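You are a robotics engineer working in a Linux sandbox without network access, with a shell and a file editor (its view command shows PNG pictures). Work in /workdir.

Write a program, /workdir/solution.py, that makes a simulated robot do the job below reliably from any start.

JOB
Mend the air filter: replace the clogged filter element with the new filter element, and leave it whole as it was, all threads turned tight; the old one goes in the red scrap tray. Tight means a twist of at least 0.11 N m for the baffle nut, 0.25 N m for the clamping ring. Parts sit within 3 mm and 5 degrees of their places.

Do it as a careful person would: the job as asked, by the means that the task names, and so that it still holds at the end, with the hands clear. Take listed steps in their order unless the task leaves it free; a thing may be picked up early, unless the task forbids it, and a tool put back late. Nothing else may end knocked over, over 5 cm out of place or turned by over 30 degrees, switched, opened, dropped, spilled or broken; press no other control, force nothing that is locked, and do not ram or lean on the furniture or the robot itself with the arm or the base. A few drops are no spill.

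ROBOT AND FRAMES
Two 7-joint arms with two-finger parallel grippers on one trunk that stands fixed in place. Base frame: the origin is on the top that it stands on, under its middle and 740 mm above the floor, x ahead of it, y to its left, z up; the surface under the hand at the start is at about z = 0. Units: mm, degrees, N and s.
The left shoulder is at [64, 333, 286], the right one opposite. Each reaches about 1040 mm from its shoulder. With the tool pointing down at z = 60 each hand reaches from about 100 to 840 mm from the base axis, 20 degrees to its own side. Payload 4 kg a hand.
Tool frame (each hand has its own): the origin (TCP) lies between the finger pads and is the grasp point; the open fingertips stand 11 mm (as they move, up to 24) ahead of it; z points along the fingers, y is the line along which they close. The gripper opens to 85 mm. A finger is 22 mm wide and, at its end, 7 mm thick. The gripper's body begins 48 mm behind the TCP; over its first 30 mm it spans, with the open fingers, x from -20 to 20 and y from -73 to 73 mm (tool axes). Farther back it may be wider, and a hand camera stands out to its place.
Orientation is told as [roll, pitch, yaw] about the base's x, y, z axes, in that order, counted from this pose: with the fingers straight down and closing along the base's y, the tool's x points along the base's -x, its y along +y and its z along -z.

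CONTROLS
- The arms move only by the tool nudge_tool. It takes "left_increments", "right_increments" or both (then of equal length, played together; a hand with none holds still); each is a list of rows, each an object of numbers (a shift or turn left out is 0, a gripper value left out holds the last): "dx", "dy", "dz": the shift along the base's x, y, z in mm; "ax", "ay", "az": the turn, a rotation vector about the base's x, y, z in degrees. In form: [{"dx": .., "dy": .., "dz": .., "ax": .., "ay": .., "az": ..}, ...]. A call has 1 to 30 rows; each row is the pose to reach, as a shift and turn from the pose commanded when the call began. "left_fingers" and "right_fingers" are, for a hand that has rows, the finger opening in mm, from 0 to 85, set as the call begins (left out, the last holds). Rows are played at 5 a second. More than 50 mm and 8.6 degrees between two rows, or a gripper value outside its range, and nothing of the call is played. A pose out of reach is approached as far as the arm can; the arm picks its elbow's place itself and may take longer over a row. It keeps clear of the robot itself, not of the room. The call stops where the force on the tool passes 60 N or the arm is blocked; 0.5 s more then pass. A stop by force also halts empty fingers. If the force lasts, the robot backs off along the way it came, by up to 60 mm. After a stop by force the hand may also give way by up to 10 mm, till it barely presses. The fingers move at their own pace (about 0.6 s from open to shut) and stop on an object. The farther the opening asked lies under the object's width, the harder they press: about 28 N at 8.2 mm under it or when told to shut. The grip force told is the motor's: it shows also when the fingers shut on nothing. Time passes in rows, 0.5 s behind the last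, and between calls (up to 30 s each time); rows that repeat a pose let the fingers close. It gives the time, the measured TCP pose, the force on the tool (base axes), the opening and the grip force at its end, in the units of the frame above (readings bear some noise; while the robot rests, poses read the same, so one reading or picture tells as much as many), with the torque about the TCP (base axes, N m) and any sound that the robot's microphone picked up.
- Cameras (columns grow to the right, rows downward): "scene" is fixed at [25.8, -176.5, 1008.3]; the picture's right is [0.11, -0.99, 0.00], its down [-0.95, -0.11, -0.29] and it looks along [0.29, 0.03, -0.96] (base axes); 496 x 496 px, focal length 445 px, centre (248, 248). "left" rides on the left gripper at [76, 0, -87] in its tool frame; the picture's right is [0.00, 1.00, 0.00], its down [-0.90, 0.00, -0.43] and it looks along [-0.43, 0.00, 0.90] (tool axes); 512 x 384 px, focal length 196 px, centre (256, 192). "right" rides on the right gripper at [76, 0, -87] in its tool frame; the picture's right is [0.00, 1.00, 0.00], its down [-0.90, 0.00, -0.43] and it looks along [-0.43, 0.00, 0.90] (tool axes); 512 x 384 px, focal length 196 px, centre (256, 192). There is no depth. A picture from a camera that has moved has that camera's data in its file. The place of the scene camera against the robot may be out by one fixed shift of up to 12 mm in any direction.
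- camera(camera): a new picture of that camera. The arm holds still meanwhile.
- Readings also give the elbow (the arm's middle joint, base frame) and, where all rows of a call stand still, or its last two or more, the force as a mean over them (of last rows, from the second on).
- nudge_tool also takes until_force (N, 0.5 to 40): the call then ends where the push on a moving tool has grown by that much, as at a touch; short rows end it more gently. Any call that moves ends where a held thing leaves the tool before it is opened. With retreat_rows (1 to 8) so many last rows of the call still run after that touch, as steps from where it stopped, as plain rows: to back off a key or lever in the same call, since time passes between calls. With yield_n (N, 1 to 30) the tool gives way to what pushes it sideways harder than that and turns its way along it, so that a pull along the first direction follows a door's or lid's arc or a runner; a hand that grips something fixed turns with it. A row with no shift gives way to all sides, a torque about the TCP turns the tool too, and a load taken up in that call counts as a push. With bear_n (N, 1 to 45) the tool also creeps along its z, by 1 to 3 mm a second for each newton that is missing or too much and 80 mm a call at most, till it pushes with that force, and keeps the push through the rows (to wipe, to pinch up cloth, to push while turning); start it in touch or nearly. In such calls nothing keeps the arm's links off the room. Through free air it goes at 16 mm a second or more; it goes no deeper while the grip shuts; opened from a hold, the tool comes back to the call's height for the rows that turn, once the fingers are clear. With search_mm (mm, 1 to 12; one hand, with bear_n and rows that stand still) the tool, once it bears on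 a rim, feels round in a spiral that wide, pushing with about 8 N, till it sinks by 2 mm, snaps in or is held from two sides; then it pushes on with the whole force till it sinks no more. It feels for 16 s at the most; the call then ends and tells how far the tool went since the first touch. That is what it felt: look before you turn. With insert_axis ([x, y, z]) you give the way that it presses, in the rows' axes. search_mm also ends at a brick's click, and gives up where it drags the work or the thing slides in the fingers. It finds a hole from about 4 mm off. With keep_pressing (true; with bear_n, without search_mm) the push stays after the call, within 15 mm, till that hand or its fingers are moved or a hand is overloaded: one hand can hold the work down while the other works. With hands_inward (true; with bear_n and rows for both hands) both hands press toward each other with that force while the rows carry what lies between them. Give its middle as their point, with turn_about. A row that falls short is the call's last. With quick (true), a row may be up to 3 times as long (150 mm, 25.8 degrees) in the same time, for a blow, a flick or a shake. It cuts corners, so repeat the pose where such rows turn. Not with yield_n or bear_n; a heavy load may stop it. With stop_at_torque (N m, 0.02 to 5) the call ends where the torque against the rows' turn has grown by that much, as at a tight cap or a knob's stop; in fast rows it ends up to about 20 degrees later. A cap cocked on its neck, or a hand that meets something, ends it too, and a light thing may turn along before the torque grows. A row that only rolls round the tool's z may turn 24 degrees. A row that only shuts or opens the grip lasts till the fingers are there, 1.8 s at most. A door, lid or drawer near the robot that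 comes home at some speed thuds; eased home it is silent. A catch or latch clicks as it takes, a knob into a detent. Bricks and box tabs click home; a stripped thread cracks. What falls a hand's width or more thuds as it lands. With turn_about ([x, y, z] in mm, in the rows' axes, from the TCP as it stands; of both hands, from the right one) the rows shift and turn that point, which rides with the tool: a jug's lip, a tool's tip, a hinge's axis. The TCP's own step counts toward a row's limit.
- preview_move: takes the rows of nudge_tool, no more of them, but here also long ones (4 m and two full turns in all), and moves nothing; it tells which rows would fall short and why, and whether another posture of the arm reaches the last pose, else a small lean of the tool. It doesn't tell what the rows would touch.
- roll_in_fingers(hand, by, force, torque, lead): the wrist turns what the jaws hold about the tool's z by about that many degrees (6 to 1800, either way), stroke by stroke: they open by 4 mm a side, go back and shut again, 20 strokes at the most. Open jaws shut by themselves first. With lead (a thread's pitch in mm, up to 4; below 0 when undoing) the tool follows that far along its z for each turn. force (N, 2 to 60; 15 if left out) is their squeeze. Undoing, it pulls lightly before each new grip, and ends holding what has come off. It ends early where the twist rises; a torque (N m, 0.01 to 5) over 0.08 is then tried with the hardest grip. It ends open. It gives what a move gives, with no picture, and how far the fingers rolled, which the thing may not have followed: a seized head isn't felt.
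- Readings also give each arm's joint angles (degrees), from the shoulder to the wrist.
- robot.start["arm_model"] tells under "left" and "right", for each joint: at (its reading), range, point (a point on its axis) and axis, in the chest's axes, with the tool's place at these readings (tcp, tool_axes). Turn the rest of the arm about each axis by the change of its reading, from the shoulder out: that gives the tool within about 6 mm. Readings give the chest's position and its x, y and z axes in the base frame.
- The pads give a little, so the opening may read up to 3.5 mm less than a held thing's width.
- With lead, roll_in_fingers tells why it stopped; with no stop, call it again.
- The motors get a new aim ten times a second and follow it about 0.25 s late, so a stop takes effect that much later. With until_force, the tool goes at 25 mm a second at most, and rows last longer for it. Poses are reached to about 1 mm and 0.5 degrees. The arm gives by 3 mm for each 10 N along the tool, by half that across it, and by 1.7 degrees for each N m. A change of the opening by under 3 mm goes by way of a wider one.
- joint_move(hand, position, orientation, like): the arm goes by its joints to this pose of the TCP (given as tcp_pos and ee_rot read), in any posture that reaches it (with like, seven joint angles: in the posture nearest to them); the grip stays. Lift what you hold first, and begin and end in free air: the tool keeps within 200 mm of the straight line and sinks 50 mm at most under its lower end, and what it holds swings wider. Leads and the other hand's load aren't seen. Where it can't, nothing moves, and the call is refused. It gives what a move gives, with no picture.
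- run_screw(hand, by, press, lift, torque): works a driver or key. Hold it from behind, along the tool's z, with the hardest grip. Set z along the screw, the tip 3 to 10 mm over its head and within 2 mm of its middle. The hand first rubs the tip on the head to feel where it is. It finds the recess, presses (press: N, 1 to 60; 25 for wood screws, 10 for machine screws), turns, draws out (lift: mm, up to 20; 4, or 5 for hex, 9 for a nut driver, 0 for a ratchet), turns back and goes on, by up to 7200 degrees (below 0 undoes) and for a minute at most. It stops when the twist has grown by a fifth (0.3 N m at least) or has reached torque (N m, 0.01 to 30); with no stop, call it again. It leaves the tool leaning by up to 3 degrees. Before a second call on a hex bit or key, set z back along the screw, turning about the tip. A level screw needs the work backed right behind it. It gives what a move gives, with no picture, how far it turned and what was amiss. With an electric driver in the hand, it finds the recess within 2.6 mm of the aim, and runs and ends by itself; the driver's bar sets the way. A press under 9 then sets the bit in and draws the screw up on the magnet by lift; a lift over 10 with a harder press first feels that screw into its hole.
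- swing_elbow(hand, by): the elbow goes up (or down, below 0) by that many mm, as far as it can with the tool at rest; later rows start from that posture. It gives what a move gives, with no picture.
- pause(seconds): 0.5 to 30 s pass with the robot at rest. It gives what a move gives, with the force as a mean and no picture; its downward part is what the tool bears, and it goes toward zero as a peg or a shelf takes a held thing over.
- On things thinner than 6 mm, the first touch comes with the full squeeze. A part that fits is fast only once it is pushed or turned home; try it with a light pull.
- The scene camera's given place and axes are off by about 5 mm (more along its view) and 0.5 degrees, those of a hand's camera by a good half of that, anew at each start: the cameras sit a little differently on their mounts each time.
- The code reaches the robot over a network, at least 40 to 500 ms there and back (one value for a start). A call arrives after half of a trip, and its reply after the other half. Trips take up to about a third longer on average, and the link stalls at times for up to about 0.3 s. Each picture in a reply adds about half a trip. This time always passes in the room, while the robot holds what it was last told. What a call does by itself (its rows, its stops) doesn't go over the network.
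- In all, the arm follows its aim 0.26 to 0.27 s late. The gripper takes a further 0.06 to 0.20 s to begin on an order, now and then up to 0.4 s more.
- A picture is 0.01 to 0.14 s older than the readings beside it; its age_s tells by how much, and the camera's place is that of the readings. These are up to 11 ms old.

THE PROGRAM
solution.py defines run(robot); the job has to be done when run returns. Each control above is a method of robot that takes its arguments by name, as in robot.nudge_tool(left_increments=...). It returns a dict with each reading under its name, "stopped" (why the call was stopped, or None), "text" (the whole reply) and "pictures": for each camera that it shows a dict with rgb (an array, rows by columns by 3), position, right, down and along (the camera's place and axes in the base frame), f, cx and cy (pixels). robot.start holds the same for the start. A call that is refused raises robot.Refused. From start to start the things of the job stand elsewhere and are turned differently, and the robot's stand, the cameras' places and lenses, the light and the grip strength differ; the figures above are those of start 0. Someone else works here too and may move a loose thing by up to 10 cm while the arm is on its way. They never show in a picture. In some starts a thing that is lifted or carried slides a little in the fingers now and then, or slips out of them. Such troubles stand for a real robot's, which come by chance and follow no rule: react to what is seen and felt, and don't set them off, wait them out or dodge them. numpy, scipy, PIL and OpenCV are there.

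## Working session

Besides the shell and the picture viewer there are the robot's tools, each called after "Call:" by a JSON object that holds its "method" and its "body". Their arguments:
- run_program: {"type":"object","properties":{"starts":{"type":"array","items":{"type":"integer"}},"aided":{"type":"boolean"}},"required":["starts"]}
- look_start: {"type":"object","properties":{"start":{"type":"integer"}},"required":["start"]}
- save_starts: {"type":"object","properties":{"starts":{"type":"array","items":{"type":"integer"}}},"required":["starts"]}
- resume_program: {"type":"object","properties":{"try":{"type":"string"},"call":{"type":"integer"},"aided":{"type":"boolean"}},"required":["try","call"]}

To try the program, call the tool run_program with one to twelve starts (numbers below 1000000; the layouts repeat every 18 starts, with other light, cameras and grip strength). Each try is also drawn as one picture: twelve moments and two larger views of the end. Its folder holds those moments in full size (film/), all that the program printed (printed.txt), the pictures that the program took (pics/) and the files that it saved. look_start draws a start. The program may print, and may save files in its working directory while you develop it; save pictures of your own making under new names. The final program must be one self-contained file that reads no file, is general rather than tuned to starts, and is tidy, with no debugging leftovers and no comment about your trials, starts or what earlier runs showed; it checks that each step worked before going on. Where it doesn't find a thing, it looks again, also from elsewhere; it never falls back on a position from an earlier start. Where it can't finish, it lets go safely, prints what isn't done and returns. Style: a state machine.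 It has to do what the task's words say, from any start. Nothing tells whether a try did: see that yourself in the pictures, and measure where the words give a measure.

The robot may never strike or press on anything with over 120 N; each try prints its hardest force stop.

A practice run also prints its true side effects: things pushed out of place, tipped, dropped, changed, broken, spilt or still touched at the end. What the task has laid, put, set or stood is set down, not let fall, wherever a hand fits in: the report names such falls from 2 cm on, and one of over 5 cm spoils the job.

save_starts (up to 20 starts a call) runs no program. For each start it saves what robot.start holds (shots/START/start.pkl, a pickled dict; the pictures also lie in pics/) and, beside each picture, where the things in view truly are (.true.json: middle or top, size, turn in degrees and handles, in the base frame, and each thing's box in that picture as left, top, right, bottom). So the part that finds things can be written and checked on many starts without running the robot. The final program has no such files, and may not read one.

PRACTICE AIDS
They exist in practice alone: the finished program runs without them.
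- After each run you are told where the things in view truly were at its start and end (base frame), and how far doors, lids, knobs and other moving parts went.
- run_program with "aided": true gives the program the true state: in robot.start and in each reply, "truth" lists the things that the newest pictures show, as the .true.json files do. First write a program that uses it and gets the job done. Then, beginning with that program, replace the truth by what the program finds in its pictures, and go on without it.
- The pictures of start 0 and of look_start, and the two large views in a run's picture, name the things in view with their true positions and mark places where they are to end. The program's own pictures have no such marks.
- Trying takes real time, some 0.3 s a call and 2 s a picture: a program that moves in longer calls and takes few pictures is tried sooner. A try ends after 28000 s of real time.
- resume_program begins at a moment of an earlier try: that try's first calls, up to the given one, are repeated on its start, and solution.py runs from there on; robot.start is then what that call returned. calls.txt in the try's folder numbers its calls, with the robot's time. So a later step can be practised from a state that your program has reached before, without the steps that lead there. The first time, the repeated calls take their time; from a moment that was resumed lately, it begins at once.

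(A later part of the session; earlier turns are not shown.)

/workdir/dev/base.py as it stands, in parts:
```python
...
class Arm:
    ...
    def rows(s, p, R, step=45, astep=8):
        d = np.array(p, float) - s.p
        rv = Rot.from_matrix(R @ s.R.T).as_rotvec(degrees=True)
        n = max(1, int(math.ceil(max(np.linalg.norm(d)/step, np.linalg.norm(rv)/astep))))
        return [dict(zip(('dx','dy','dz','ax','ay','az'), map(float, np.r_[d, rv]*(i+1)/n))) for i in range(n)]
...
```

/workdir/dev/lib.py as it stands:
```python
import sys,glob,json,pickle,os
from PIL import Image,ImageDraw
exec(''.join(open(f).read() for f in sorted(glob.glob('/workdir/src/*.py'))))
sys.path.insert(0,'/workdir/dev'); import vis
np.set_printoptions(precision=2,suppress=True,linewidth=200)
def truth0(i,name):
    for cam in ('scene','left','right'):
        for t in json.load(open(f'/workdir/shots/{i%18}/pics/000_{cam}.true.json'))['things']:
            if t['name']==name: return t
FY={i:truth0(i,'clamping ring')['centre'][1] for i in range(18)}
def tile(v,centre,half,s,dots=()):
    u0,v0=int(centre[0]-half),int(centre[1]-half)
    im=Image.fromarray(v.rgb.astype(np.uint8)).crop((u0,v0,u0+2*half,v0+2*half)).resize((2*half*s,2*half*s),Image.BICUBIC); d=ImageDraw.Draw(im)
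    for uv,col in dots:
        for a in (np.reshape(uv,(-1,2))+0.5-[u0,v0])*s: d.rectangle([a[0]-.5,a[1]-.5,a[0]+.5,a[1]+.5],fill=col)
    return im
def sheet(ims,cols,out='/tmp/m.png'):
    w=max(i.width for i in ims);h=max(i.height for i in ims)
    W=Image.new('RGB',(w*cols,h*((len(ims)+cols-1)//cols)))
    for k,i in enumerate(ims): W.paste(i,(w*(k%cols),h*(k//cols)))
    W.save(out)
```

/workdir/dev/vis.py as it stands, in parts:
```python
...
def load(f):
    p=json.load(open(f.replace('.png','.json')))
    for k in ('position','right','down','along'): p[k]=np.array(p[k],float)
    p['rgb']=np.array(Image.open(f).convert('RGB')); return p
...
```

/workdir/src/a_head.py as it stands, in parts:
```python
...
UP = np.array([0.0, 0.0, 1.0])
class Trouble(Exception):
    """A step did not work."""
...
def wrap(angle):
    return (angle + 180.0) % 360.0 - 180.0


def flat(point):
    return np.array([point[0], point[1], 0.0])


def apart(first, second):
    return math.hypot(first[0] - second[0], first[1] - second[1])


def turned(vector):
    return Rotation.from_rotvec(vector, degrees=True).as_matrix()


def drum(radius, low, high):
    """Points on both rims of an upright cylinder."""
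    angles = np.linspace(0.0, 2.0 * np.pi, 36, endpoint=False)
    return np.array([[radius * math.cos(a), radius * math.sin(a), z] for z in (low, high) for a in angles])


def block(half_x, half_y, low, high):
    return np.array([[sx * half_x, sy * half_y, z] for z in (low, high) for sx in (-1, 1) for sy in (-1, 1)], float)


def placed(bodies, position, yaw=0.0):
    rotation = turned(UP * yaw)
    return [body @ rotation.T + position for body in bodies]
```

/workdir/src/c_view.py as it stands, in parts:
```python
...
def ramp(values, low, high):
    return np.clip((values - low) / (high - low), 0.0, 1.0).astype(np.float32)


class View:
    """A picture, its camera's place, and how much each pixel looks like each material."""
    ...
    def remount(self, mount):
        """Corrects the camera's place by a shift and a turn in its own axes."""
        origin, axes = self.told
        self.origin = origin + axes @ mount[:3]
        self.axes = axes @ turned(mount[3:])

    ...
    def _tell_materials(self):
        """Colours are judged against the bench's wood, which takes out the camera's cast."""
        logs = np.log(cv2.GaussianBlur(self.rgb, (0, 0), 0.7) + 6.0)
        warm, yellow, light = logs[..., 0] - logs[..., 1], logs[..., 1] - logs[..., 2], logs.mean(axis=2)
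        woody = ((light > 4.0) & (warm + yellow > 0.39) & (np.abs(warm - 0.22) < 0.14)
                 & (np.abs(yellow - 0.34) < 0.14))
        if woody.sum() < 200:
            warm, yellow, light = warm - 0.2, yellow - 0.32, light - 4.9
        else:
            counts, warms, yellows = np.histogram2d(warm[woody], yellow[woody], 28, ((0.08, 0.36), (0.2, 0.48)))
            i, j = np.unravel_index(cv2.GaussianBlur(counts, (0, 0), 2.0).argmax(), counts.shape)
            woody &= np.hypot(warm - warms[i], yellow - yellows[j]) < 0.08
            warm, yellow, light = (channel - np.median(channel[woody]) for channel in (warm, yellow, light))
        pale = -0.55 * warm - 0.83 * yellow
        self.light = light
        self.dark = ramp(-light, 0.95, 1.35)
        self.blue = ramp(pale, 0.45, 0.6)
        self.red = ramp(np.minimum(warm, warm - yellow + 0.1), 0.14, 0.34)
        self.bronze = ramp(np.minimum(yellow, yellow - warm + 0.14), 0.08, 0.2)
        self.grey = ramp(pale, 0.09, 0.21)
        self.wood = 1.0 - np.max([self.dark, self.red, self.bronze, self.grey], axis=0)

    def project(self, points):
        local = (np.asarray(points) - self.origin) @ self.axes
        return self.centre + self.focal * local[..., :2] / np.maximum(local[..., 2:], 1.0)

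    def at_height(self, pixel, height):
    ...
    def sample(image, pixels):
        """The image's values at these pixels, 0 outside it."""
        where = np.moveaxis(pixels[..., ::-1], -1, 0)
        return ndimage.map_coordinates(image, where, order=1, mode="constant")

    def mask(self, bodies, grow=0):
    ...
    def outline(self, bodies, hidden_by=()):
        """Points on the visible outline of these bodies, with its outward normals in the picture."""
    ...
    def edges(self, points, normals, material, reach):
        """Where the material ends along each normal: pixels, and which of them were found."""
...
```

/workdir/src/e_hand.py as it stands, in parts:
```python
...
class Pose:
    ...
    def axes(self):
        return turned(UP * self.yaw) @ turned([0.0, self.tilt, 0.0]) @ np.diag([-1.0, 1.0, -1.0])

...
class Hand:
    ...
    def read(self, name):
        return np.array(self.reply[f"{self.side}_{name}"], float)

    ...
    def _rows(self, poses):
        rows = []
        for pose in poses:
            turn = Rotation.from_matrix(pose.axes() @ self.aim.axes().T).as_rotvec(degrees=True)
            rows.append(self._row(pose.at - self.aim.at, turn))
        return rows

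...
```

```bash
cd /workdir && python3 - <<'E'
s=open('src/e_hand.py').read()
s=s.replace("""        rows = []
        for pose in poses:
            turn = Rotation.from_matrix(pose.axes() @ self.aim.axes().T).as_rotvec(degrees=True)
            rows.append""","""        rows, turn = [], np.zeros(3)
        for pose in poses:
            short = Rotation.from_matrix(pose.axes() @ self.aim.axes().T).as_rotvec(degrees=True)
            long = short - 360.0 * short / max(np.linalg.norm(short), 1.0)
            turn = long if np.linalg.norm(long - turn) < np.linalg.norm(short - turn) else short
            rows.append""")
open('src/e_hand.py','w').write(s)
E
cat > src/b_parts.py <<'E'
# ---------------------------------------------------------------- the parts

@dataclass(frozen=True, eq=False)
class Shape:
    """Convex bodies about the part's foot, their material, and a flat patch to search for."""
    bodies: list
    material: str
    patch: np.ndarray
    patch_material: str
    period: float = 0.0

    def yaws(self):
        return np.arange(0.0, self.period, 15.0) if self.period else [0.0]


def lying(bodies, length, height):
    """The same bodies on their side, with their axis along x."""
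    return [(body - UP * length / 2.0) @ turned([0.0, 90.0, 0.0]).T + UP * height for body in bodies]


NIPPLE_BODY = drum(4.7, 87.0, 100.0)
STACK_BODIES = [drum(30.0, 0.0, 19.0), drum(22.5, 19.0, 64.0), np.r_[drum(20.0, 64.0, 74.0), drum(13.0, 74.0, 86.0)],
                NIPPLE_BODY]
NUT_BODIES = [drum(15.5, 0.0, 4.0), drum(11.4, 4.0, 20.0)]
ELEMENT_BODIES = [drum(13.0, 0.0, 32.0)]
HEAD_BODIES = [block(40.0, 60.0, 0.0, 9.0), block(31.0, 31.0, 6.0, 56.0), block(11.0, 41.0, 20.0, 44.0),
               drum(26.0, 56.0, 70.0), drum(3.0, 70.0, 110.0)]
STACK_SEAT, ELEMENT_SEAT, NUT_SEAT = 59.0, 64.0, 96.0

PLATE = Shape([block(40.0, 60.0, 6.0, 6.0)], "grey", block(40.0, 60.0, 6.0, 6.0), "grey", 180.0)
TRAY = Shape([block(55.0, 45.0, 0.0, 25.0)], "red", block(55.0, 45.0, 18.0, 18.0), "red", 180.0)
STACK = Shape(STACK_BODIES[:3], "foreign", drum(5.5, 94.0, 94.0), "bronze")
NIPPLE = Shape([NIPPLE_BODY], "bronze", drum(5.5, 94.0, 94.0), "bronze")
NUT = Shape(NUT_BODIES, "grey", drum(14.5, 8.0, 8.0), "grey")
NEW_ELEMENT = Shape(ELEMENT_BODIES, "bronze", drum(14.0, 16.0, 16.0), "bronze")
OLD_ELEMENT = Shape(ELEMENT_BODIES, "sooty", drum(14.0, 16.0, 16.0), "sooty")


@dataclass
class Sighting:
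    shape: Shape
    at: np.ndarray
    yaw: float = 0.0
    score: float = 0.0

    def bodies(self):
        return placed(self.shape.bodies, self.at, self.yaw)


E
cat > src/d_find.py <<'E'
# ---------------------------------------------------------------- finding things

def likely_places(view, shape, centre, span, hidden_by, count):
    """Places and turns at which the shape's patch stands out from its surroundings."""
    cell = 3.0 if shape.period else 1.5
    size = float(np.linalg.norm(shape.patch[:, :2], axis=1).max())
    ticks = np.arange(-span - size, span + size + cell, cell)
    grid = np.stack(np.broadcast_arrays(ticks[:, None], ticks, shape.patch[0, 2]), axis=-1) + centre
    seen = view.sample(view.material(shape.patch_material) * ~view.mask(hidden_by), view.project(grid))
    half = int((size + 10.0) / cell) + 1
    scores = []
    for yaw in shape.yaws():
        corners = (shape.patch @ turned(UP * yaw).T)[:, 1::-1] / cell + half
        inside = np.zeros((2 * half + 1,) * 2, np.uint8)
        cv2.fillConvexPoly(inside, cv2.convexHull(np.round(corners).astype(np.int32)), 1)
        gap = ndimage.distance_transform_edt(1 - inside) * cell
        around = (gap > 2.0) & (gap < 10.0)
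        kernel = inside / inside.sum() - around / around.sum()
        scores.append(cv2.filter2D(seen, -1, kernel.astype(np.float32), borderType=cv2.BORDER_CONSTANT))
    best = np.max(scores, axis=0)
    peaks = np.argwhere((best == ndimage.maximum_filter(best, half)) & (best > 0.25))
    peaks = sorted(peaks.tolist(), key=lambda peak: -best[tuple(peak)])[:count]
    turns = np.argmax(scores, axis=0)
    return [Sighting(shape, flat(grid[i, j]) + UP * centre[2], shape.yaws()[turns[i, j]]) for i, j in peaks]


def fit(view, guess, hidden_by=(), reaches=(7, 4, 2)):
    """Moves a guess on its level until its outline lies on the picture's edges, and scores it."""
    shape, material = guess.shape, view.material(guess.shape.material)
    state = np.array([guess.at[0], guess.at[1], guess.yaw])
    foot = lambda values: np.array([values[0], values[1], guess.at[2]])
    for reach in reaches:
        covers = hidden_by(foot(state), state[2]) if callable(hidden_by) else hidden_by
        points, normals = view.outline(placed(shape.bodies, foot(state), state[2]), covers)
        visible = view.sample(view.clear, view.project(points) + 3.0 * normals) > 0.99
        points, normals = points[visible], normals[visible]
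        pixels, found = view.edges(points, normals, material, reach)
        if found.sum() < 10 or np.linalg.eigvalsh(normals[found].T @ normals[found])[0] < 2.5:
            return replace(guess, score=0.0)
        own, before = (points - foot(state)) @ turned(UP * state[2]), state

        def misses(values):
            moved = own[found] @ turned(UP * values[2]).T + foot(values)
            gaps = ((view.project(moved) - pixels[found]) * normals[found]).sum(axis=1)
            return np.r_[gaps, (values[2] - before[2]) * (0.01 if shape.period else 10.0)]

        state = least_squares(misses, state, loss="soft_l1", f_scale=0.5).x
    result = Sighting(shape, foot(state), state[2] if shape.period else 0.0)
    whole = view.mask(result.bodies())
    inside = whole & ~view.mask(covers) & (view.clear > 0)
    if inside.sum() > 0.25 * whole.sum():
        on_edge = np.exp(-0.5 * (misses(state)[:-1] / 1.3) ** 2).sum() / len(found)
        result.score = float(on_edge * min(1.0, material[inside].mean() / 0.75))
    return result


def search(view, shapes, centre, span, hidden_by=(), count=4):
    """Sightings of any of these shapes within span of centre, on its level, the best first."""
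    plain = () if callable(hidden_by) else hidden_by
    fits = [fit(view, guess, hidden_by) for shape in shapes
            for guess in likely_places(view, shape, centre, span, plain, count)]
    return sorted((found for found in fits if apart(found.at, centre) <= 1.42 * span), key=lambda found: -found.score)


def tower(at, yaw):
    """What stands on the filter's plate when the filter is whole."""
    return placed(HEAD_BODIES[1:], at, yaw) + placed(STACK_BODIES, at + UP * STACK_SEAT)


def calibrate(views, plate):
    """Fits the filter's place and the error of the hand camera's mount to views from several sides."""
    state = np.r_[plate.at[:2], plate.yaw, np.zeros(9)]
    for reach in (8, 5, 3, 2, 2):
        at, traces = flat(state), []
        for view in views:
            view.remount(state[3:9])
            for kind, bodies, covers, material in (
                    (0, placed(PLATE.bodies, at, state[2]), tower(at, state[2]), "grey"),
                    (1, placed(NIPPLE.bodies, at + UP * STACK_SEAT), (), "bronze")):
                points, normals = view.outline(bodies, covers)
                pixels, found = view.edges(points, normals, view.material(material), reach)
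                own = (points[found] - at) @ turned(UP * state[2])
                traces.append((view, kind, own, normals[found], pixels[found]))

        def misses(values):
            gaps = []
            for view, kind, own, normals, pixels in traces:
                view.remount(values[3:9])
                moved = own @ turned(UP * values[2]).T + flat(values) + UP * kind * values[11]
                gaps.append(((view.project(moved) - pixels) * normals).sum(axis=1) + values[9 + kind])
            return np.concatenate(gaps + [values[3:] * [0.4, 0.4, 0.4, 4.0, 4.0, 4.0, 1.0, 1.0, 0.5]])

        state = least_squares(misses, state, loss="soft_l1", f_scale=0.3).x
    gaps = np.abs(misses(state))
    if (gaps < 1.0).sum() < 60 * len(views):
        raise Trouble("the views of the filter do not agree")
    return Sighting(PLATE, flat(state), state[2]), state[3:9]


E
python3 - <<'E'
s=open('/workdir/src/c_view.py').read()
old=s[s.index("        self.light = light\n"):s.index("    def project(")]
new='''        self.light = light
        self.shares = {"red": ramp(np.minimum(warm, warm - yellow + 0.1), 0.14, 0.34),
                       "bronze": ramp(np.minimum(yellow, yellow - warm + 0.14), 0.08, 0.2),
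                       "grey": ramp(pale, 0.09, 0.21),
                       "dark": ramp(-light, 0.95, 1.35)}
        self.shares["foreign"] = np.max(list(self.shares.values()), axis=0)
        self.shares["sooty"] = ramp(-light - np.maximum(warm, 0.0), 0.55, 0.95)

    def material(self, name):
        return self.shares[name] * self.clear

'''
s=s.replace(old,new)
open('/workdir/src/c_view.py','w').write(s)
E
cat > /tmp/t5.py <<'E'
exec(open('/workdir/dev/lib.py').read())
import time
for i in range(18):
    d=pickle.load(open(f'shots/{i}/start.pkl','rb')); out=[]; t=time.time()
    for cam in ('scene','left','right'):
        v=View(d['pictures'][cam],None if cam=='scene' else 85)
        r=search(v,[PLATE],np.array([300,0,0.]),600,tower)
        out.append(' '.join(f"({s.at[0]-200:.0f},{s.at[1]-FY[i]:.0f},{wrap(2*s.yaw)/2:.0f}) {s.score:.2f}" for s in r[:2]))
    print(i,' | '.join(out),round(time.time()-t,1))
for d in sorted(glob.glob('runs/016_start*')):
    s=int(d.split('start')[1]); fs=sorted(glob.glob(d+'/pics/*left.png'))[1:]
    views=[View(vis.load(f),85) for f in fs]
    for sel in (range(len(views)),(1,2,3,4),(0,1,2,3,4)):
        p,m=calibrate([views[k] for k in sel],Sighting(PLATE,np.array([202,FY[s]+2,0.]))); print(s,p.at-[200,FY[s],0],round(p.yaw,2),m)
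E
python3 /tmp/t5.py
```

```text
0 (-16,-2,-0) 0.99 (146,213,-0) 0.71 | (-3,-0,0) 0.99 (157,217,1) 0.72 | (2,0,-0) 0.99 (161,215,0) 0.94 0.6
1 (-0,-3,-0) 0.96 (161,213,-0) 0.71 | (162,216,0) 0.67 (82,-254,-90) 0.00 | (159,214,-0) 1.00 (-4,-0,0) 0.99 0.5
2 (6,7,-0) 0.97 (168,223,-0) 0.70 | (4,-1,0) 0.99 (163,213,0) 0.72 | (3,-4,-0) 0.97 (161,208,-0) 0.95 0.5
3 (-2,5,0) 0.97 (158,222,-0) 0.66 | (156,219,-0) 0.66 (151,652,15) 0.00 | (3,0,0) 1.00 (3,0,0) 1.00 0.6
4 (8,-9,0) 0.99 (168,210,0) 0.68 | (-5,-2,-0) 0.99 (158,216,0) 0.74 | (158,209,0) 0.99 (-2,-4,0) 0.99 0.5
5 (-2,4,0) 0.99 (158,223,0) 0.71 | (6,-3,1) 0.98 (164,214,1) 0.73 | (5,-2,1) 0.99 (162,210,-0) 0.99 0.5
6 (5,6,-0) 0.99 (318,289,89) 0.92 | (-7,-6,0) 0.99 (154,210,0) 0.72 | (-1,1,0) 0.99 (157,216,1) 0.96 0.5
7 (6,3,-0) 0.98 (313,283,90) 0.82 | (3,1,0) 0.99 (200,907,-0) 0.78 | (-1,-1,0) 0.99 (159,212,0) 0.94 0.5
8 (11,3,-0) 0.96 (172,217,-0) 0.74 | (161,215,-0) 0.77 (162,604,-1) 0.56 | (153,212,1) 0.96 (-6,-1,0) 0.95 0.5
9 (3,-4,0) 0.99 (161,212,-0) 0.70 | (-2,4,0) 0.96 (157,218,0) 0.73 | (-6,2,0) 0.98 (157,218,-0) 0.95 0.5
10 (4,-12,1) 0.98 (-129,-156,22) 0.61 | (-0,2,0) 0.99 (160,219,0) 0.74 | (4,-2,0) 0.99 (163,211,0) 0.93 0.5
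11 (-6,-8,0) 0.99 (154,208,-0) 0.70 | (159,215,0) 0.61 (154,645,15) 0.00 | (-1,2,-0) 0.98 (161,218,-0) 0.95 0.5
12 (5,-3,0) 0.98 (166,214,0) 0.72 | (1,-1,0) 0.94 (160,216,1) 0.73 | (-5,5,0) 0.98 (157,223,0) 0.95 0.6
13 (17,6,0) 0.97 (176,223,0) 0.69 | (2,0,0) 0.99 (161,215,0) 0.74 | (1,2,0) 1.00 (1,2,0) 1.00 0.5
14 (-1,-7,0) 0.84 (160,211,0) 0.73 | (-0,-4,1) 0.98 (194,901,1) 0.75 | (5,-1,1) 0.98 (165,213,-0) 0.95 0.5
15 (7,4,-0) 0.99 (-137,574,0) 0.00 | (-0,-4,0) 0.97 (160,215,0) 0.73 | (156,219,-0) 0.99 (-6,4,0) 0.99 0.5
16 (10,10,0) 0.98 (301,184,90) 0.84 | (-3,-6,0) 0.98 (192,904,0) 0.76 | (159,215,-0) 0.96 (160,317,0) 0.00 0.5
17 (-8,-3,-0) 0.96 (303,278,89) 0.79 | (159,214,0) 0.69 (88,-257,-90) 0.00 | (-3,-5,0) 0.99 (154,210,1) 0.95 0.5
10 [-1.01  0.54  0.  ] 0.16 [-0.66 -2.12  0.56  0.04 -0.02 -0.09]
10 [-0.94  0.68  0.  ] 0.16 [-0.68 -2.23  1.31  0.09 -0.03 -0.04]
10 [-0.9   0.62  0.  ] 0.35 [-0.96 -2.47  0.99  0.    0.07 -0.19]
16 [ 0.41 -0.48  0.  ] 0.1 [0.89 0.11 5.03 0.01 0.09 0.13]
16 [ 0.41 -0.5   0.  ] 0.13 [ 1.02  0.37  4.43 -0.    0.08  0.1 ]
16 [ 0.41 -0.54  0.  ] 0.12 [ 1.09  0.17  3.99 -0.05  0.06  0.12]
2 [-0.36 -0.83  0.  ] 0.14 [-0.42 -2.91 -4.88  0.02  0.2  -0.18]
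2 [-0.59 -0.94  0.  ] -0.02 [-0.22 -2.79 -6.29 -0.04  0.12 -0.02]
2 [-0.54 -0.95  0.  ] 0.09 [-0.37 -2.85 -6.38 -0.06  0.16 -0.09]
5 [ 1.04 -0.    0.  ] 0.13 [ 1.28 -2.03 -1.27  0.16  0.05  0.25]
5 [ 0.92 -0.18  0.  ] 0.01 [ 1.3  -1.95 -2.75  0.08  0.05  0.33]
5 [ 0.97 -0.21  0.  ] 0.15 [ 1.18 -1.88 -2.92  0.08  0.09  0.22]
```

```bash
cd /workdir && python3 - <<'E'
s=open('/workdir/src/c_view.py').read()
s=s.replace('''        self.shares["sooty"]''','''        self.shares["blue"] = ramp(pale, 0.38, 0.52)
        self.shares["sooty"]''')
open('/workdir/src/c_view.py','w').write(s)
s=open('/workdir/src/d_find.py').read()
s=s.replace('''def calibrate(''','''def find_filter(view):
    """The plate that bears a blue head with a brass nipple over it, or None."""
    for plate in search(view, [PLATE], np.array([350.0, 0.0, 0.0]), 600.0, tower, count=8):
        if plate.score < 0.6:
            break
        head = view.mask(placed(HEAD_BODIES[1:2], plate.at, plate.yaw))
        nipple = view.mask(placed(NIPPLE.bodies, plate.at + UP * STACK_SEAT), grow=6)
        if view.material("blue")[head].mean() > 0.06 and view.material("bronze")[nipple].sum() > 5.0:
            return plate
    return None


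def calibrate(''')
open('/workdir/src/d_find.py','w').write(s)
E
cat > /tmp/t5.py <<'E'
exec(open('/workdir/dev/lib.py').read())
for i in range(18):
    d=pickle.load(open(f'shots/{i}/start.pkl','rb')); out=[]
    for cam in ('scene','left','right'):
        v=View(d['pictures'][cam],None if cam=='scene' else 85)
        for s in search(v,[PLATE],np.array([300,0,0.]),600,tower,8):
            if s.score>0.6:
                head = v.mask(placed(HEAD_BODIES[1:2], s.at, s.yaw)); nipple = v.mask(placed(NIPPLE.bodies, s.at + UP * STACK_SEAT), grow=6)
                out.append(f"{'*' if apart(s.at,[200,FY[i]])<25 else ''}{v.material('blue')[head].mean():.2f}/{v.material('bronze')[nipple].sum():.0f}")
        out.append('|')
    print(i,*out)
E
python3 /tmp/t5.py
```

```text
0 *0.24/0 0.01/0 | *0.32/55 0.00/0 0.09/0 | *0.17/101 0.01/0 |
1 *0.26/47 0.01/0 | 0.00/0 0.00/0 | 0.00/0 *0.21/63 0.04/0 |
2 *0.23/27 0.00/0 0.01/0 0.00/0 | *0.27/30 0.00/0 0.00/0 | *0.17/1 0.02/0 |
3 *0.34/19 0.02/0 0.00/0 | 0.00/0 0.00/0 0.01/0 | *0.25/0 *0.25/0 *0.25/0 0.12/0 |
4 *0.29/17 0.00/0 0.02/0 0.00/0 | *0.28/64 0.00/0 0.03/0 | 0.06/0 *0.24/103 |
5 *0.27/30 0.01/0 0.00/0 | *0.26/54 0.00/0 0.00/0 | *0.26/129 0.02/0 |
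6 *0.23/36 0.00/0 0.02/0 | *0.22/61 0.00/0 | *0.27/0 0.08/0 |
7 *0.22/3 0.00/0 0.01/0 | *0.29/70 0.02/0 0.00/0 0.00/0 | *0.21/5 0.04/0 |
8 *0.17/0 0.00/0 | 0.00/0 | 0.00/0 *0.21/75 0.00/0 |
9 *0.30/21 0.01/0 0.00/0 | *0.29/57 0.04/0 0.00/0 | *0.19/40 0.02/0 |
10 *0.36/22 0.00/0 0.00/0 0.04/0 | *0.20/32 0.00/0 0.00/0 | *0.19/27 0.03/0 |
11 *0.21/33 0.01/0 0.00/0 | 0.00/0 0.00/0 | *0.21/40 0.02/0 |
12 *0.19/0 0.00/0 0.00/0 | *0.27/65 0.00/0 | *0.16/70 0.00/0 0.02/0 |
13 *0.28/28 0.01/0 | *0.25/50 0.01/0 0.00/0 | *0.20/0 *0.20/0 *0.20/0 0.00/0 |
14 *0.23/2 0.00/0 0.00/0 | *0.29/47 0.03/0 0.00/0 0.00/0 | *0.23/45 0.01/0 |
15 *0.23/0 | *0.27/60 0.02/0 0.02/0 | 0.07/0 *0.25/0 *0.25/0 *0.25/0 *0.25/0 |
16 *0.33/34 0.01/0 0.01/0 | *0.32/97 0.07/0 0.00/0 | 0.01/0 |
17 *0.30/39 0.00/0 0.04/0 | 0.00/0 0.00/0 0.00/0 | *0.13/16 0.00/0 |
```

```bash
cd /workdir && python3 - <<'E'
s=open('/workdir/src/d_find.py').read()
old=s[s.index("def find_filter("):s.index("def calibrate(")]
new='''def find_filter(view):
    """The plate that bears the filter's blue head, or None."""
    def blueness(plate):
        head = view.mask(placed(HEAD_BODIES[1:2], plate.at, plate.yaw))
        return view.material("blue")[head].mean() if plate.score > 0.6 else 0.0

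    best = max(search(view, [PLATE], np.array([350.0, 0.0, 0.0]), 600.0, tower, count=8), key=blueness, default=None)
    return best if best and blueness(best) > 0.13 else None


'''
s=s.replace(old,new)
open('/workdir/src/d_find.py','w').write(s)
s=open('/workdir/src/c_view.py').read()
s=s.replace("        self.light = light\n","""        streak = cv2.morphologyEx(light, cv2.MORPH_BLACKHAT, np.ones((9, 9), np.uint8))
""")
s=s.replace('''        self.shares["blue"]''','''        self.shares["bare"] = ((self.shares["foreign"] < 0.4) & (streak < 0.32)).astype(np.float32)
        self.shares["blue"]''')
open('/workdir/src/c_view.py','w').write(s)
E
cat > src/f_bench.py <<'E'
# ---------------------------------------------------------------- room to move

CELL = 5.0
GRID = (120, 130, 52)


class Bench:
    """How high the strange things on the bench may be: what was never seen as bare wood counts as solid."""

    def __init__(self, plate, views, known):
        self.corner = plate.at - [280.0, 280.0, 0.0]
        cells = np.moveaxis(np.indices(GRID, np.float32), 0, -1) * CELL + self.corner.astype(np.float32)
        self.floor = cells[:, :, 0]
        votes = np.zeros(GRID, np.uint8)
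        for view in views:
            bare = (view.material("bare") > 0.5) | view.mask(known + plate.bodies(), grow=3)
            bare &= ~view.mask(tower(plate.at, plate.yaw), grow=3) & (view.clear > 0)
            votes += view.sample(bare.astype(np.float32), view.project(cells)) > 0.9
        free = votes >= 2
        self.clutter = np.where(free.any(axis=2), free.argmax(axis=2), GRID[2]) * CELL
        self.clutter[self._footprint(placed([block(55.0, 75.0, 0.0, 0.0)], plate.at, plate.yaw)[0])] = 0.0

    def _footprint(self, body):
        image = np.zeros(GRID[:2], np.uint8)
        corners = ((body - self.corner)[:, 1::-1] / CELL * 16).astype(np.int32)
        cv2.fillConvexPoly(image, cv2.convexHull(corners), 1, shift=4)
        return image > 0

    def heights(self, bodies):
        heights = self.clutter.copy()
        for body in bodies:
            under = self._footprint(body)
            heights[under] = np.maximum(heights[under], body[:, 2].max())
        return heights

    def cluttered(self, thing):
        return (self.clutter[self._footprint(np.vstack(thing.bodies()))] > 0.0).mean() > 0.5


class Space:
    """The distance from any point to the nearest obstacle."""

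    def __init__(self, bench, bodies):
        self.corner = bench.corner
        self.heights = bench.heights(bodies)
        self.distance = ndimage.distance_transform_edt(np.arange(GRID[2]) * CELL >= self.heights[..., None]) * CELL

    def clearance(self, balls):
        where = (balls[:, :3] - self.corner).T / CELL
        return float((ndimage.map_coordinates(self.distance, where, order=1, mode="nearest")
                      - CELL / 2.0 - balls[:, 3]).min())


E
cat > /tmp/t6.py <<'E'
exec(open('/workdir/dev/lib.py').read())
import time
ims=[]
for d in sorted(glob.glob('runs/016_start*')):
    s=int(d.split('start')[1]); fs=sorted(glob.glob(d+'/pics/*left.png'))[1:]
    views=[View(vis.load(f),85) for f in fs]; views=[views[k] for k in (0,1,2,3,4,7)]
    p=find_filter(views[1]); p,m=calibrate(views,p); out=[]; known=[]
    head=placed(HEAD_BODIES,p.at)+placed(STACK_BODIES,p.at+UP*STACK_SEAT)
    for sh,name in ((TRAY,'scrap tray'),(NEW_ELEMENT,'new filter element')):
        c=np.array(truth0(s,name)['centre'],float); best=[]
        for v in views:
            r=search(v,[sh],p.at,280,head); best+=r[:1]
            out.append(' '.join(f"({x.at[0]-c[0]:.1f},{x.at[1]-c[1]:.1f}){x.score:.2f}" for x in r[:2] if x.score>0))
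        print(s,name[:5],' | '.join(out)); out=[]; known+=max(best,key=lambda b:b.score).bodies()
    t=time.time(); b=Bench(p,views,known); t1=time.time(); Space(b,known); print(t1-t,time.time()-t1)
    h=b.clutter; im=cv2.applyColorMap((h/260*255).astype(np.uint8),cv2.COLORMAP_JET)[...,::-1].copy(); im[h==0]=255
    ims.append(Image.fromarray(im[::-1,::-1]).resize((390,360),Image.NEAREST))
sheet(ims,4)
E
python3 /tmp/t6.py
```

```text
10 scrap (-10.1,12.8)0.52 (-10.1,12.7)0.52 |  | (-4.7,5.9)0.32 | (-0.5,1.1)0.75 |  | (10.3,-10.8)0.44
10 new f (328.3,-175.4)0.18 | (0.2,0.7)0.51 | (-0.3,-0.1)0.66 | (4.4,1.0)0.48 | (-0.0,0.3)0.46 | (5.2,1.9)0.52 (336.1,-170.3)0.16
0.25908613204956055 0.057669639587402344
16 scrap (0.6,0.4)0.78 |  | (2.3,20.3)0.14 | (0.9,0.1)0.70 |  | (-7.2,13.1)0.45
16 new f (-0.9,0.4)0.61 | (0.4,-1.5)0.60 | (-0.1,-1.3)0.89 | (0.5,-0.4)0.90 | (-0.2,0.1)0.90 | (0.3,0.9)0.81
0.24786090850830078 0.0570371150970459
2 scrap (0.2,0.2)0.76 |  | (-0.6,-2.0)0.90 | (-0.2,-0.6)0.74 |  | (9.6,-12.7)0.44
2 new f (0.8,-0.9)0.68 | (3.3,-2.2)0.54 | (0.1,-1.8)0.82 | (4.8,-2.3)0.65 | (0.5,-0.6)0.84 | (2.8,1.6)0.64
0.25702667236328125 0.05865001678466797
5 scrap (1.8,2.1)0.74 |  | (0.9,-1.1)0.89 (0.9,-1.1)0.88 | (1.5,0.5)0.71 |  | (11.3,-11.6)0.43
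5 new f (-1.5,1.1)0.75 | (-0.2,0.3)0.74 | (0.3,0.3)0.91 | (0.4,0.3)0.90 | (0.2,1.2)0.92 | (0.3,1.2)0.91
0.25429606437683105 0.057393789291381836
```

View /tmp/m.png

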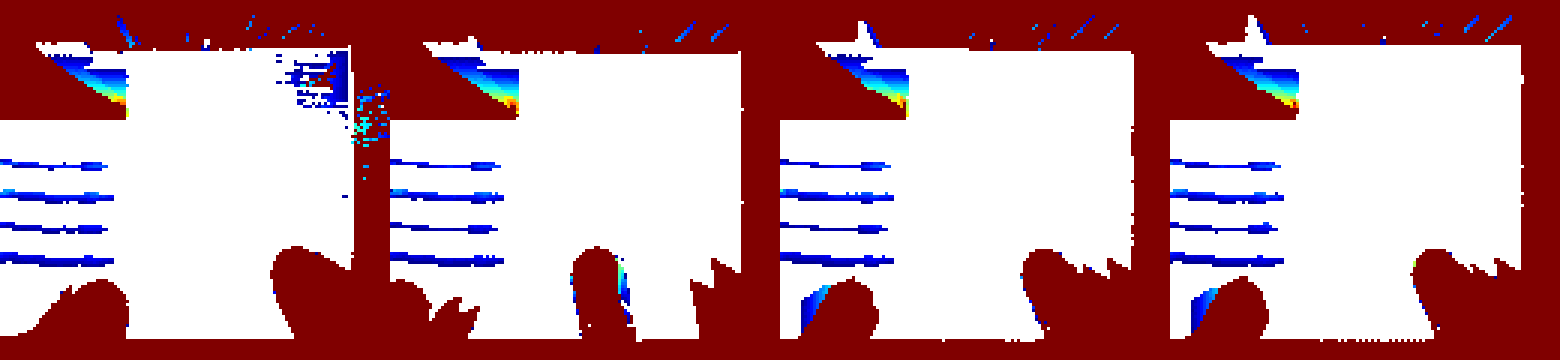

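```bash
cd /workdir && cat > /tmp/t7.py <<'E'
exec(open('/workdir/dev/lib.py').read())
ims=[]
for s in (10,2):
    d=f'runs/016_start{s}'; fs=sorted(glob.glob(d+'/pics/*left.png'))[1:]
    views=[View(vis.load(f),85) for f in fs]; views=[views[k] for k in (0,1,2,3,4,7)]
    p=find_filter(views[1]); p,m=calibrate(views,p)
    for k in (0,3,5):
        v=views[k]; c=flat(truth0(s,'scrap tray')['centre']); x=search(v,[TRAY],p.at,280)[0]
        ims.append(tile(v,v.project(c+UP*12),64,3,[(v.project(v.outline(placed(TRAY.bodies,c))[0]),'lime'),(v.project(v.outline(x.bodies())[0]),'cyan')]))
    v=views[3]; c=flat(truth0(s,'new filter element')['centre']); x=search(v,[NEW_ELEMENT],p.at,280)[0]
    P,N=v.outline(x.bodies()); uv,ok=v.edges(P,N,v.material('bronze'),2)
    ims.append(tile(v,v.project(c+UP*16),24,8,[(v.project(v.outline(placed(ELEMENT_BODIES,c))[0]),'lime'),(uv[ok],'red')]))
sheet(ims,4)
E
python3 /tmp/t7.py
```

```text
(no output)
```

View /tmp/m.png

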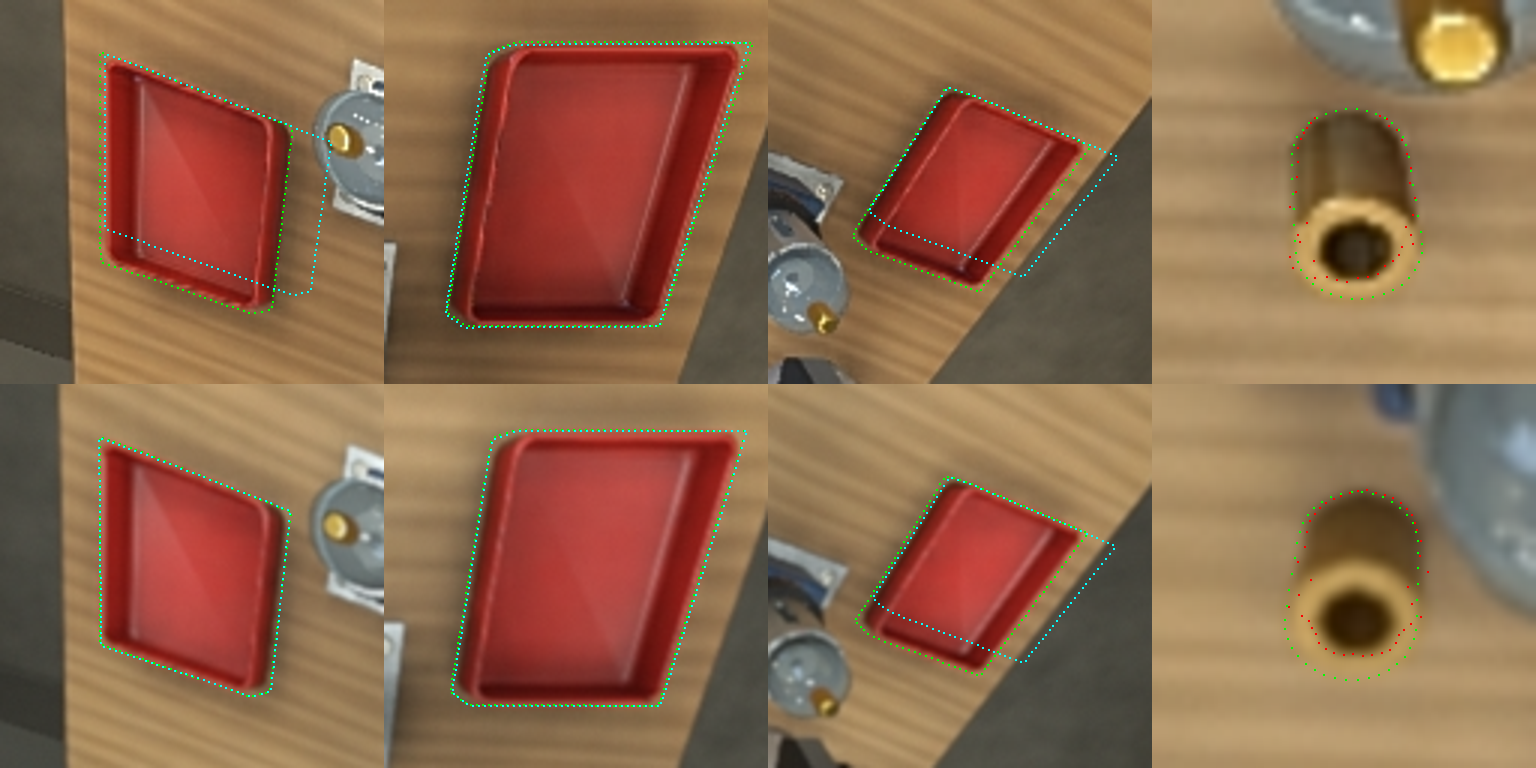

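```bash
cd /workdir && python3 - <<'E'
s=open('/workdir/src/d_find.py').read()
old=s[s.index("def fit("):s.index("def tower(")]
new='''def trace(view, thing, covers, reach):
    """The thing's visible outline and hole: model points, normals, pixels of the edges, and which were found."""
    parts = []
    for bodies, material in ((thing.shape.bodies, thing.shape.material), (thing.shape.holes, "depth")):
        points, normals = view.outline(placed(bodies, thing.at, thing.yaw), covers)
        visible = view.sample(view.clear, view.project(points) + 3.0 * normals) > 0.99
        points, normals = points[visible], normals[visible]
        parts.append((points, normals, *view.edges(points, normals, view.material(material), reach)))
    return [np.concatenate(arrays) for arrays in zip(*parts)]


def fit(view, guess, hidden_by=(), reaches=(7, 4, 2, 2)):
    """Moves a guess on its level until its outline lies on the picture's edges, and scores it."""
    thing, shape = replace(guess, score=0.0), guess.shape
    for reach in reaches:
        covers = hidden_by(thing.at, thing.yaw) if callable(hidden_by) else hidden_by
        points, normals, pixels, found = trace(view, thing, covers, reach)
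        if found.sum() < 10 or np.linalg.eigvalsh(normals[found].T @ normals[found])[0] < 2.5:
            return thing
        offsets = points[found] - thing.at

        def misses(change):
            moved = offsets @ turned(UP * change[2]).T + thing.at + flat(change)
            gaps = ((view.project(moved) - pixels[found]) * normals[found]).sum(axis=1)
            return np.r_[gaps, change[2] * (0.01 if shape.period else 10.0)]

        solved = least_squares(misses, np.zeros(3), loss="cauchy" if reach < 3 else "soft_l1", f_scale=0.7)
        thing = Sighting(shape, thing.at + flat(solved.x), thing.yaw + (solved.x[2] if shape.period else 0.0))
    whole = view.mask(thing.bodies())
    inside = whole & ~view.mask(covers) & (view.clear > 0)
    if inside.sum() > 0.25 * whole.sum():
        on_edge = np.exp(-0.5 * (solved.fun[:-1] / 1.3) ** 2).sum() / len(found)
        thing.score = float(on_edge * min(1.0, view.material(shape.material)[inside].mean() / shape.fill))
    return thing


def search(view, shapes, centre, span, hidden_by=(), count=5):
    """Sightings of any of these shapes within span of centre, on its level, the best first."""
    plain = () if callable(hidden_by) else hidden_by
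    fits = [fit(view, replace(guess, yaw=guess.yaw + extra), hidden_by)
            for shape in shapes for guess in likely_places(view, shape, centre, span, plain, count)
            for extra in np.arange(0.0, shape.period or 1.0, 90.0)]
    return sorted((found for found in fits if apart(found.at, centre) <= 1.42 * span), key=lambda found: -found.score)


'''
s=s.replace(old,new)
open('/workdir/src/d_find.py','w').write(s)
s=open('/workdir/src/b_parts.py').read()
s=s.replace('''    period: float = 0.0
''','''    period: float = 0.0
    holes: tuple = ()
    fill: float = 0.75
''')
s=s.replace('''"grey", drum(14.5, 8.0, 8.0), "grey")''','''"grey", drum(14.5, 8.0, 8.0), "grey", holes=(drum(3.2, 20.0, 20.0),))''')
s=s.replace('''"bronze", drum(14.0, 16.0, 16.0), "bronze")''','''"bronze", drum(14.0, 16.0, 16.0), "brown",
                    holes=(drum(8.0, 32.0, 32.0),), fill=0.35)''')
open('/workdir/src/b_parts.py','w').write(s)
s=open('/workdir/src/c_view.py').read()
s=s.replace('''        self.shares["blue"]''','''        self.shares["depth"] = -light / 0.8
        self.shares["brown"] = np.maximum(self.shares["bronze"], ramp(-light, 0.6, 1.0) * (1.0 - self.shares["red"]))
        self.shares["blue"]''')
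open('/workdir/src/c_view.py','w').write(s)
E
python3 /tmp/t6.py | grep -v '^0\.'
cat > /tmp/t8.py <<'E'
exec(open('/workdir/dev/lib.py').read())
# calibrate start 0 from its own close-ups is not available: report raw fits
def show(f,op,sh,c,span=60):
    v=View(vis.load(f),op); r=search(v,[sh],np.array(c,float),span)
    print(f[5:],[(np.round(x.at[:2]-c[:2],1).tolist(),round(x.score,2)) for x in r[:2]]); x=r[0]
    P,N,uv,ok=trace(v,x,(),2)
    return tile(v,v.project(x.at+UP*sh.bodies[-1][:,2].max()/2),38,5,[(v.project(P),'lime'),(uv[ok],'red')])
ims=[show('runs/005_start0/pics/182_left.png',60,STACK,[110,-160,0]),show('runs/007_start0/pics/318_left.png',40,NUT,[213.5,-141,0]),
show('runs/007_start0/pics/321_left.png',40,NUT,[213.5,-141,0]),show('runs/005_start0/pics/184_left.png',60,NUT,[200,-250,96]),
show('runs/008_start0/pics/345_left.png',40,NEW_ELEMENT,[288,-291,0]),show('runs/007_start0/pics/321_left.png',40,OLD_ELEMENT,[200,-250,64]),
show('runs/008_start0/pics/342_left.png',40,OLD_ELEMENT,[260,-385,4]),show('runs/008_start0/pics/351_left.png',40,STACK,[110,-160,0])]
sheet(ims,4)
E
python3 /tmp/t8.py
```

```text
10 scrap (-0.6,1.8)0.83 (-0.6,1.9)0.83 |  | (-2.4,1.4)0.53 (-6.8,10.1)0.18 | (-0.6,1.8)0.73 (-9.8,-10.5)0.37 |  | (0.8,0.1)0.78 (10.4,-10.8)0.44
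10 new f (334.8,-175.9)0.18 | (-0.4,0.6)0.76 | (-0.3,0.2)0.83 | (-0.0,0.5)0.74 | (-0.2,0.9)0.74 | (0.6,0.6)0.79 (413.6,-157.7)0.02
16 scrap (0.8,0.9)0.77 (-8.5,11.4)0.52 |  | (-6.5,9.3)0.19 (0.9,20.5)0.14 | (0.8,0.8)0.68 (-7.6,-11.5)0.40 |  | (0.5,-0.9)0.72 (-7.3,13.1)0.45
16 new f (-0.0,0.0)0.83 | (0.2,-0.6)0.85 | (0.2,-0.9)0.94 | (0.7,-0.3)0.93 | (0.1,0.1)0.94 (186.6,-245.2)0.01 | (0.6,0.5)0.90
2 scrap (0.3,0.8)0.75 (-9.3,11.4)0.52 |  | (-0.6,-2.0)0.89 | (-0.2,0.2)0.72 (-9.8,10.7)0.40 |  | (-0.1,-2.0)0.74 (9.5,-12.7)0.44
2 new f (0.5,-0.9)0.93 | (0.5,-1.6)0.75 | (-0.0,-1.7)0.88 | (0.6,-1.2)0.75 | (0.4,-0.7)0.91 | (0.7,-0.9)0.75 (361.7,-128.0)0.01
5 scrap (2.0,2.9)0.74 (-7.5,13.4)0.53 |  | (1.0,-1.1)0.89 (1.0,-1.1)0.89 | (1.5,1.2)0.69 (-7.1,-11.4)0.38 |  | (2.2,-1.1)0.73 (11.4,-11.6)0.44
5 new f (0.4,1.1)0.83 | (0.5,0.5)0.88 | (0.4,0.2)0.94 | (0.8,0.5)0.93 | (0.6,1.2)0.95 | (0.8,1.0)0.94
005_start0/pics/182_left.png [([0.4, 1.4], 0.88)]
007_start0/pics/318_left.png [([-0.8, 1.0], 0.87), ([11.4, -63.4], 0.22)]
007_start0/pics/321_left.png [([-0.8, 0.8], 0.88), ([-49.4, -63.1], 0.35)]
005_start0/pics/184_left.png [([-11.0, -49.7], 0.24), ([12.7, -50.1], 0.23)]
008_start0/pics/345_left.png [([0.2, 1.1], 0.76), ([-65.0, 22.0], 0.0)]
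007_start0/pics/321_left.png [([-0.0, 0.3], 0.62)]
008_start0/pics/342_left.png [([-9.3, 24.4], 0.76)]
008_start0/pics/351_left.png []Traceback (most recent call last):
  File "/tmp/t8.py", line 11, in <module>
    show('runs/008_start0/pics/342_left.png',40,OLD_ELEMENT,[260,-385,4]),show('runs/008_start0/pics/351_left.png',40,STACK,[110,-160,0])]
                                                                          ~~~~^^^^^^^^^^^^^^^^^^^^^^^^^^^^^^^^^^^^^^^^^^^^^^^^^^^^^^^^^^^
  File "/tmp/t8.py", line 5, in show
    print(f[5:],[(np.round(x.at[:2]-c[:2],1).tolist(),round(x.score,2)) for x in r[:2]]); x=r[0]
                                                                                            ~^^^
IndexError: list index out of range
```

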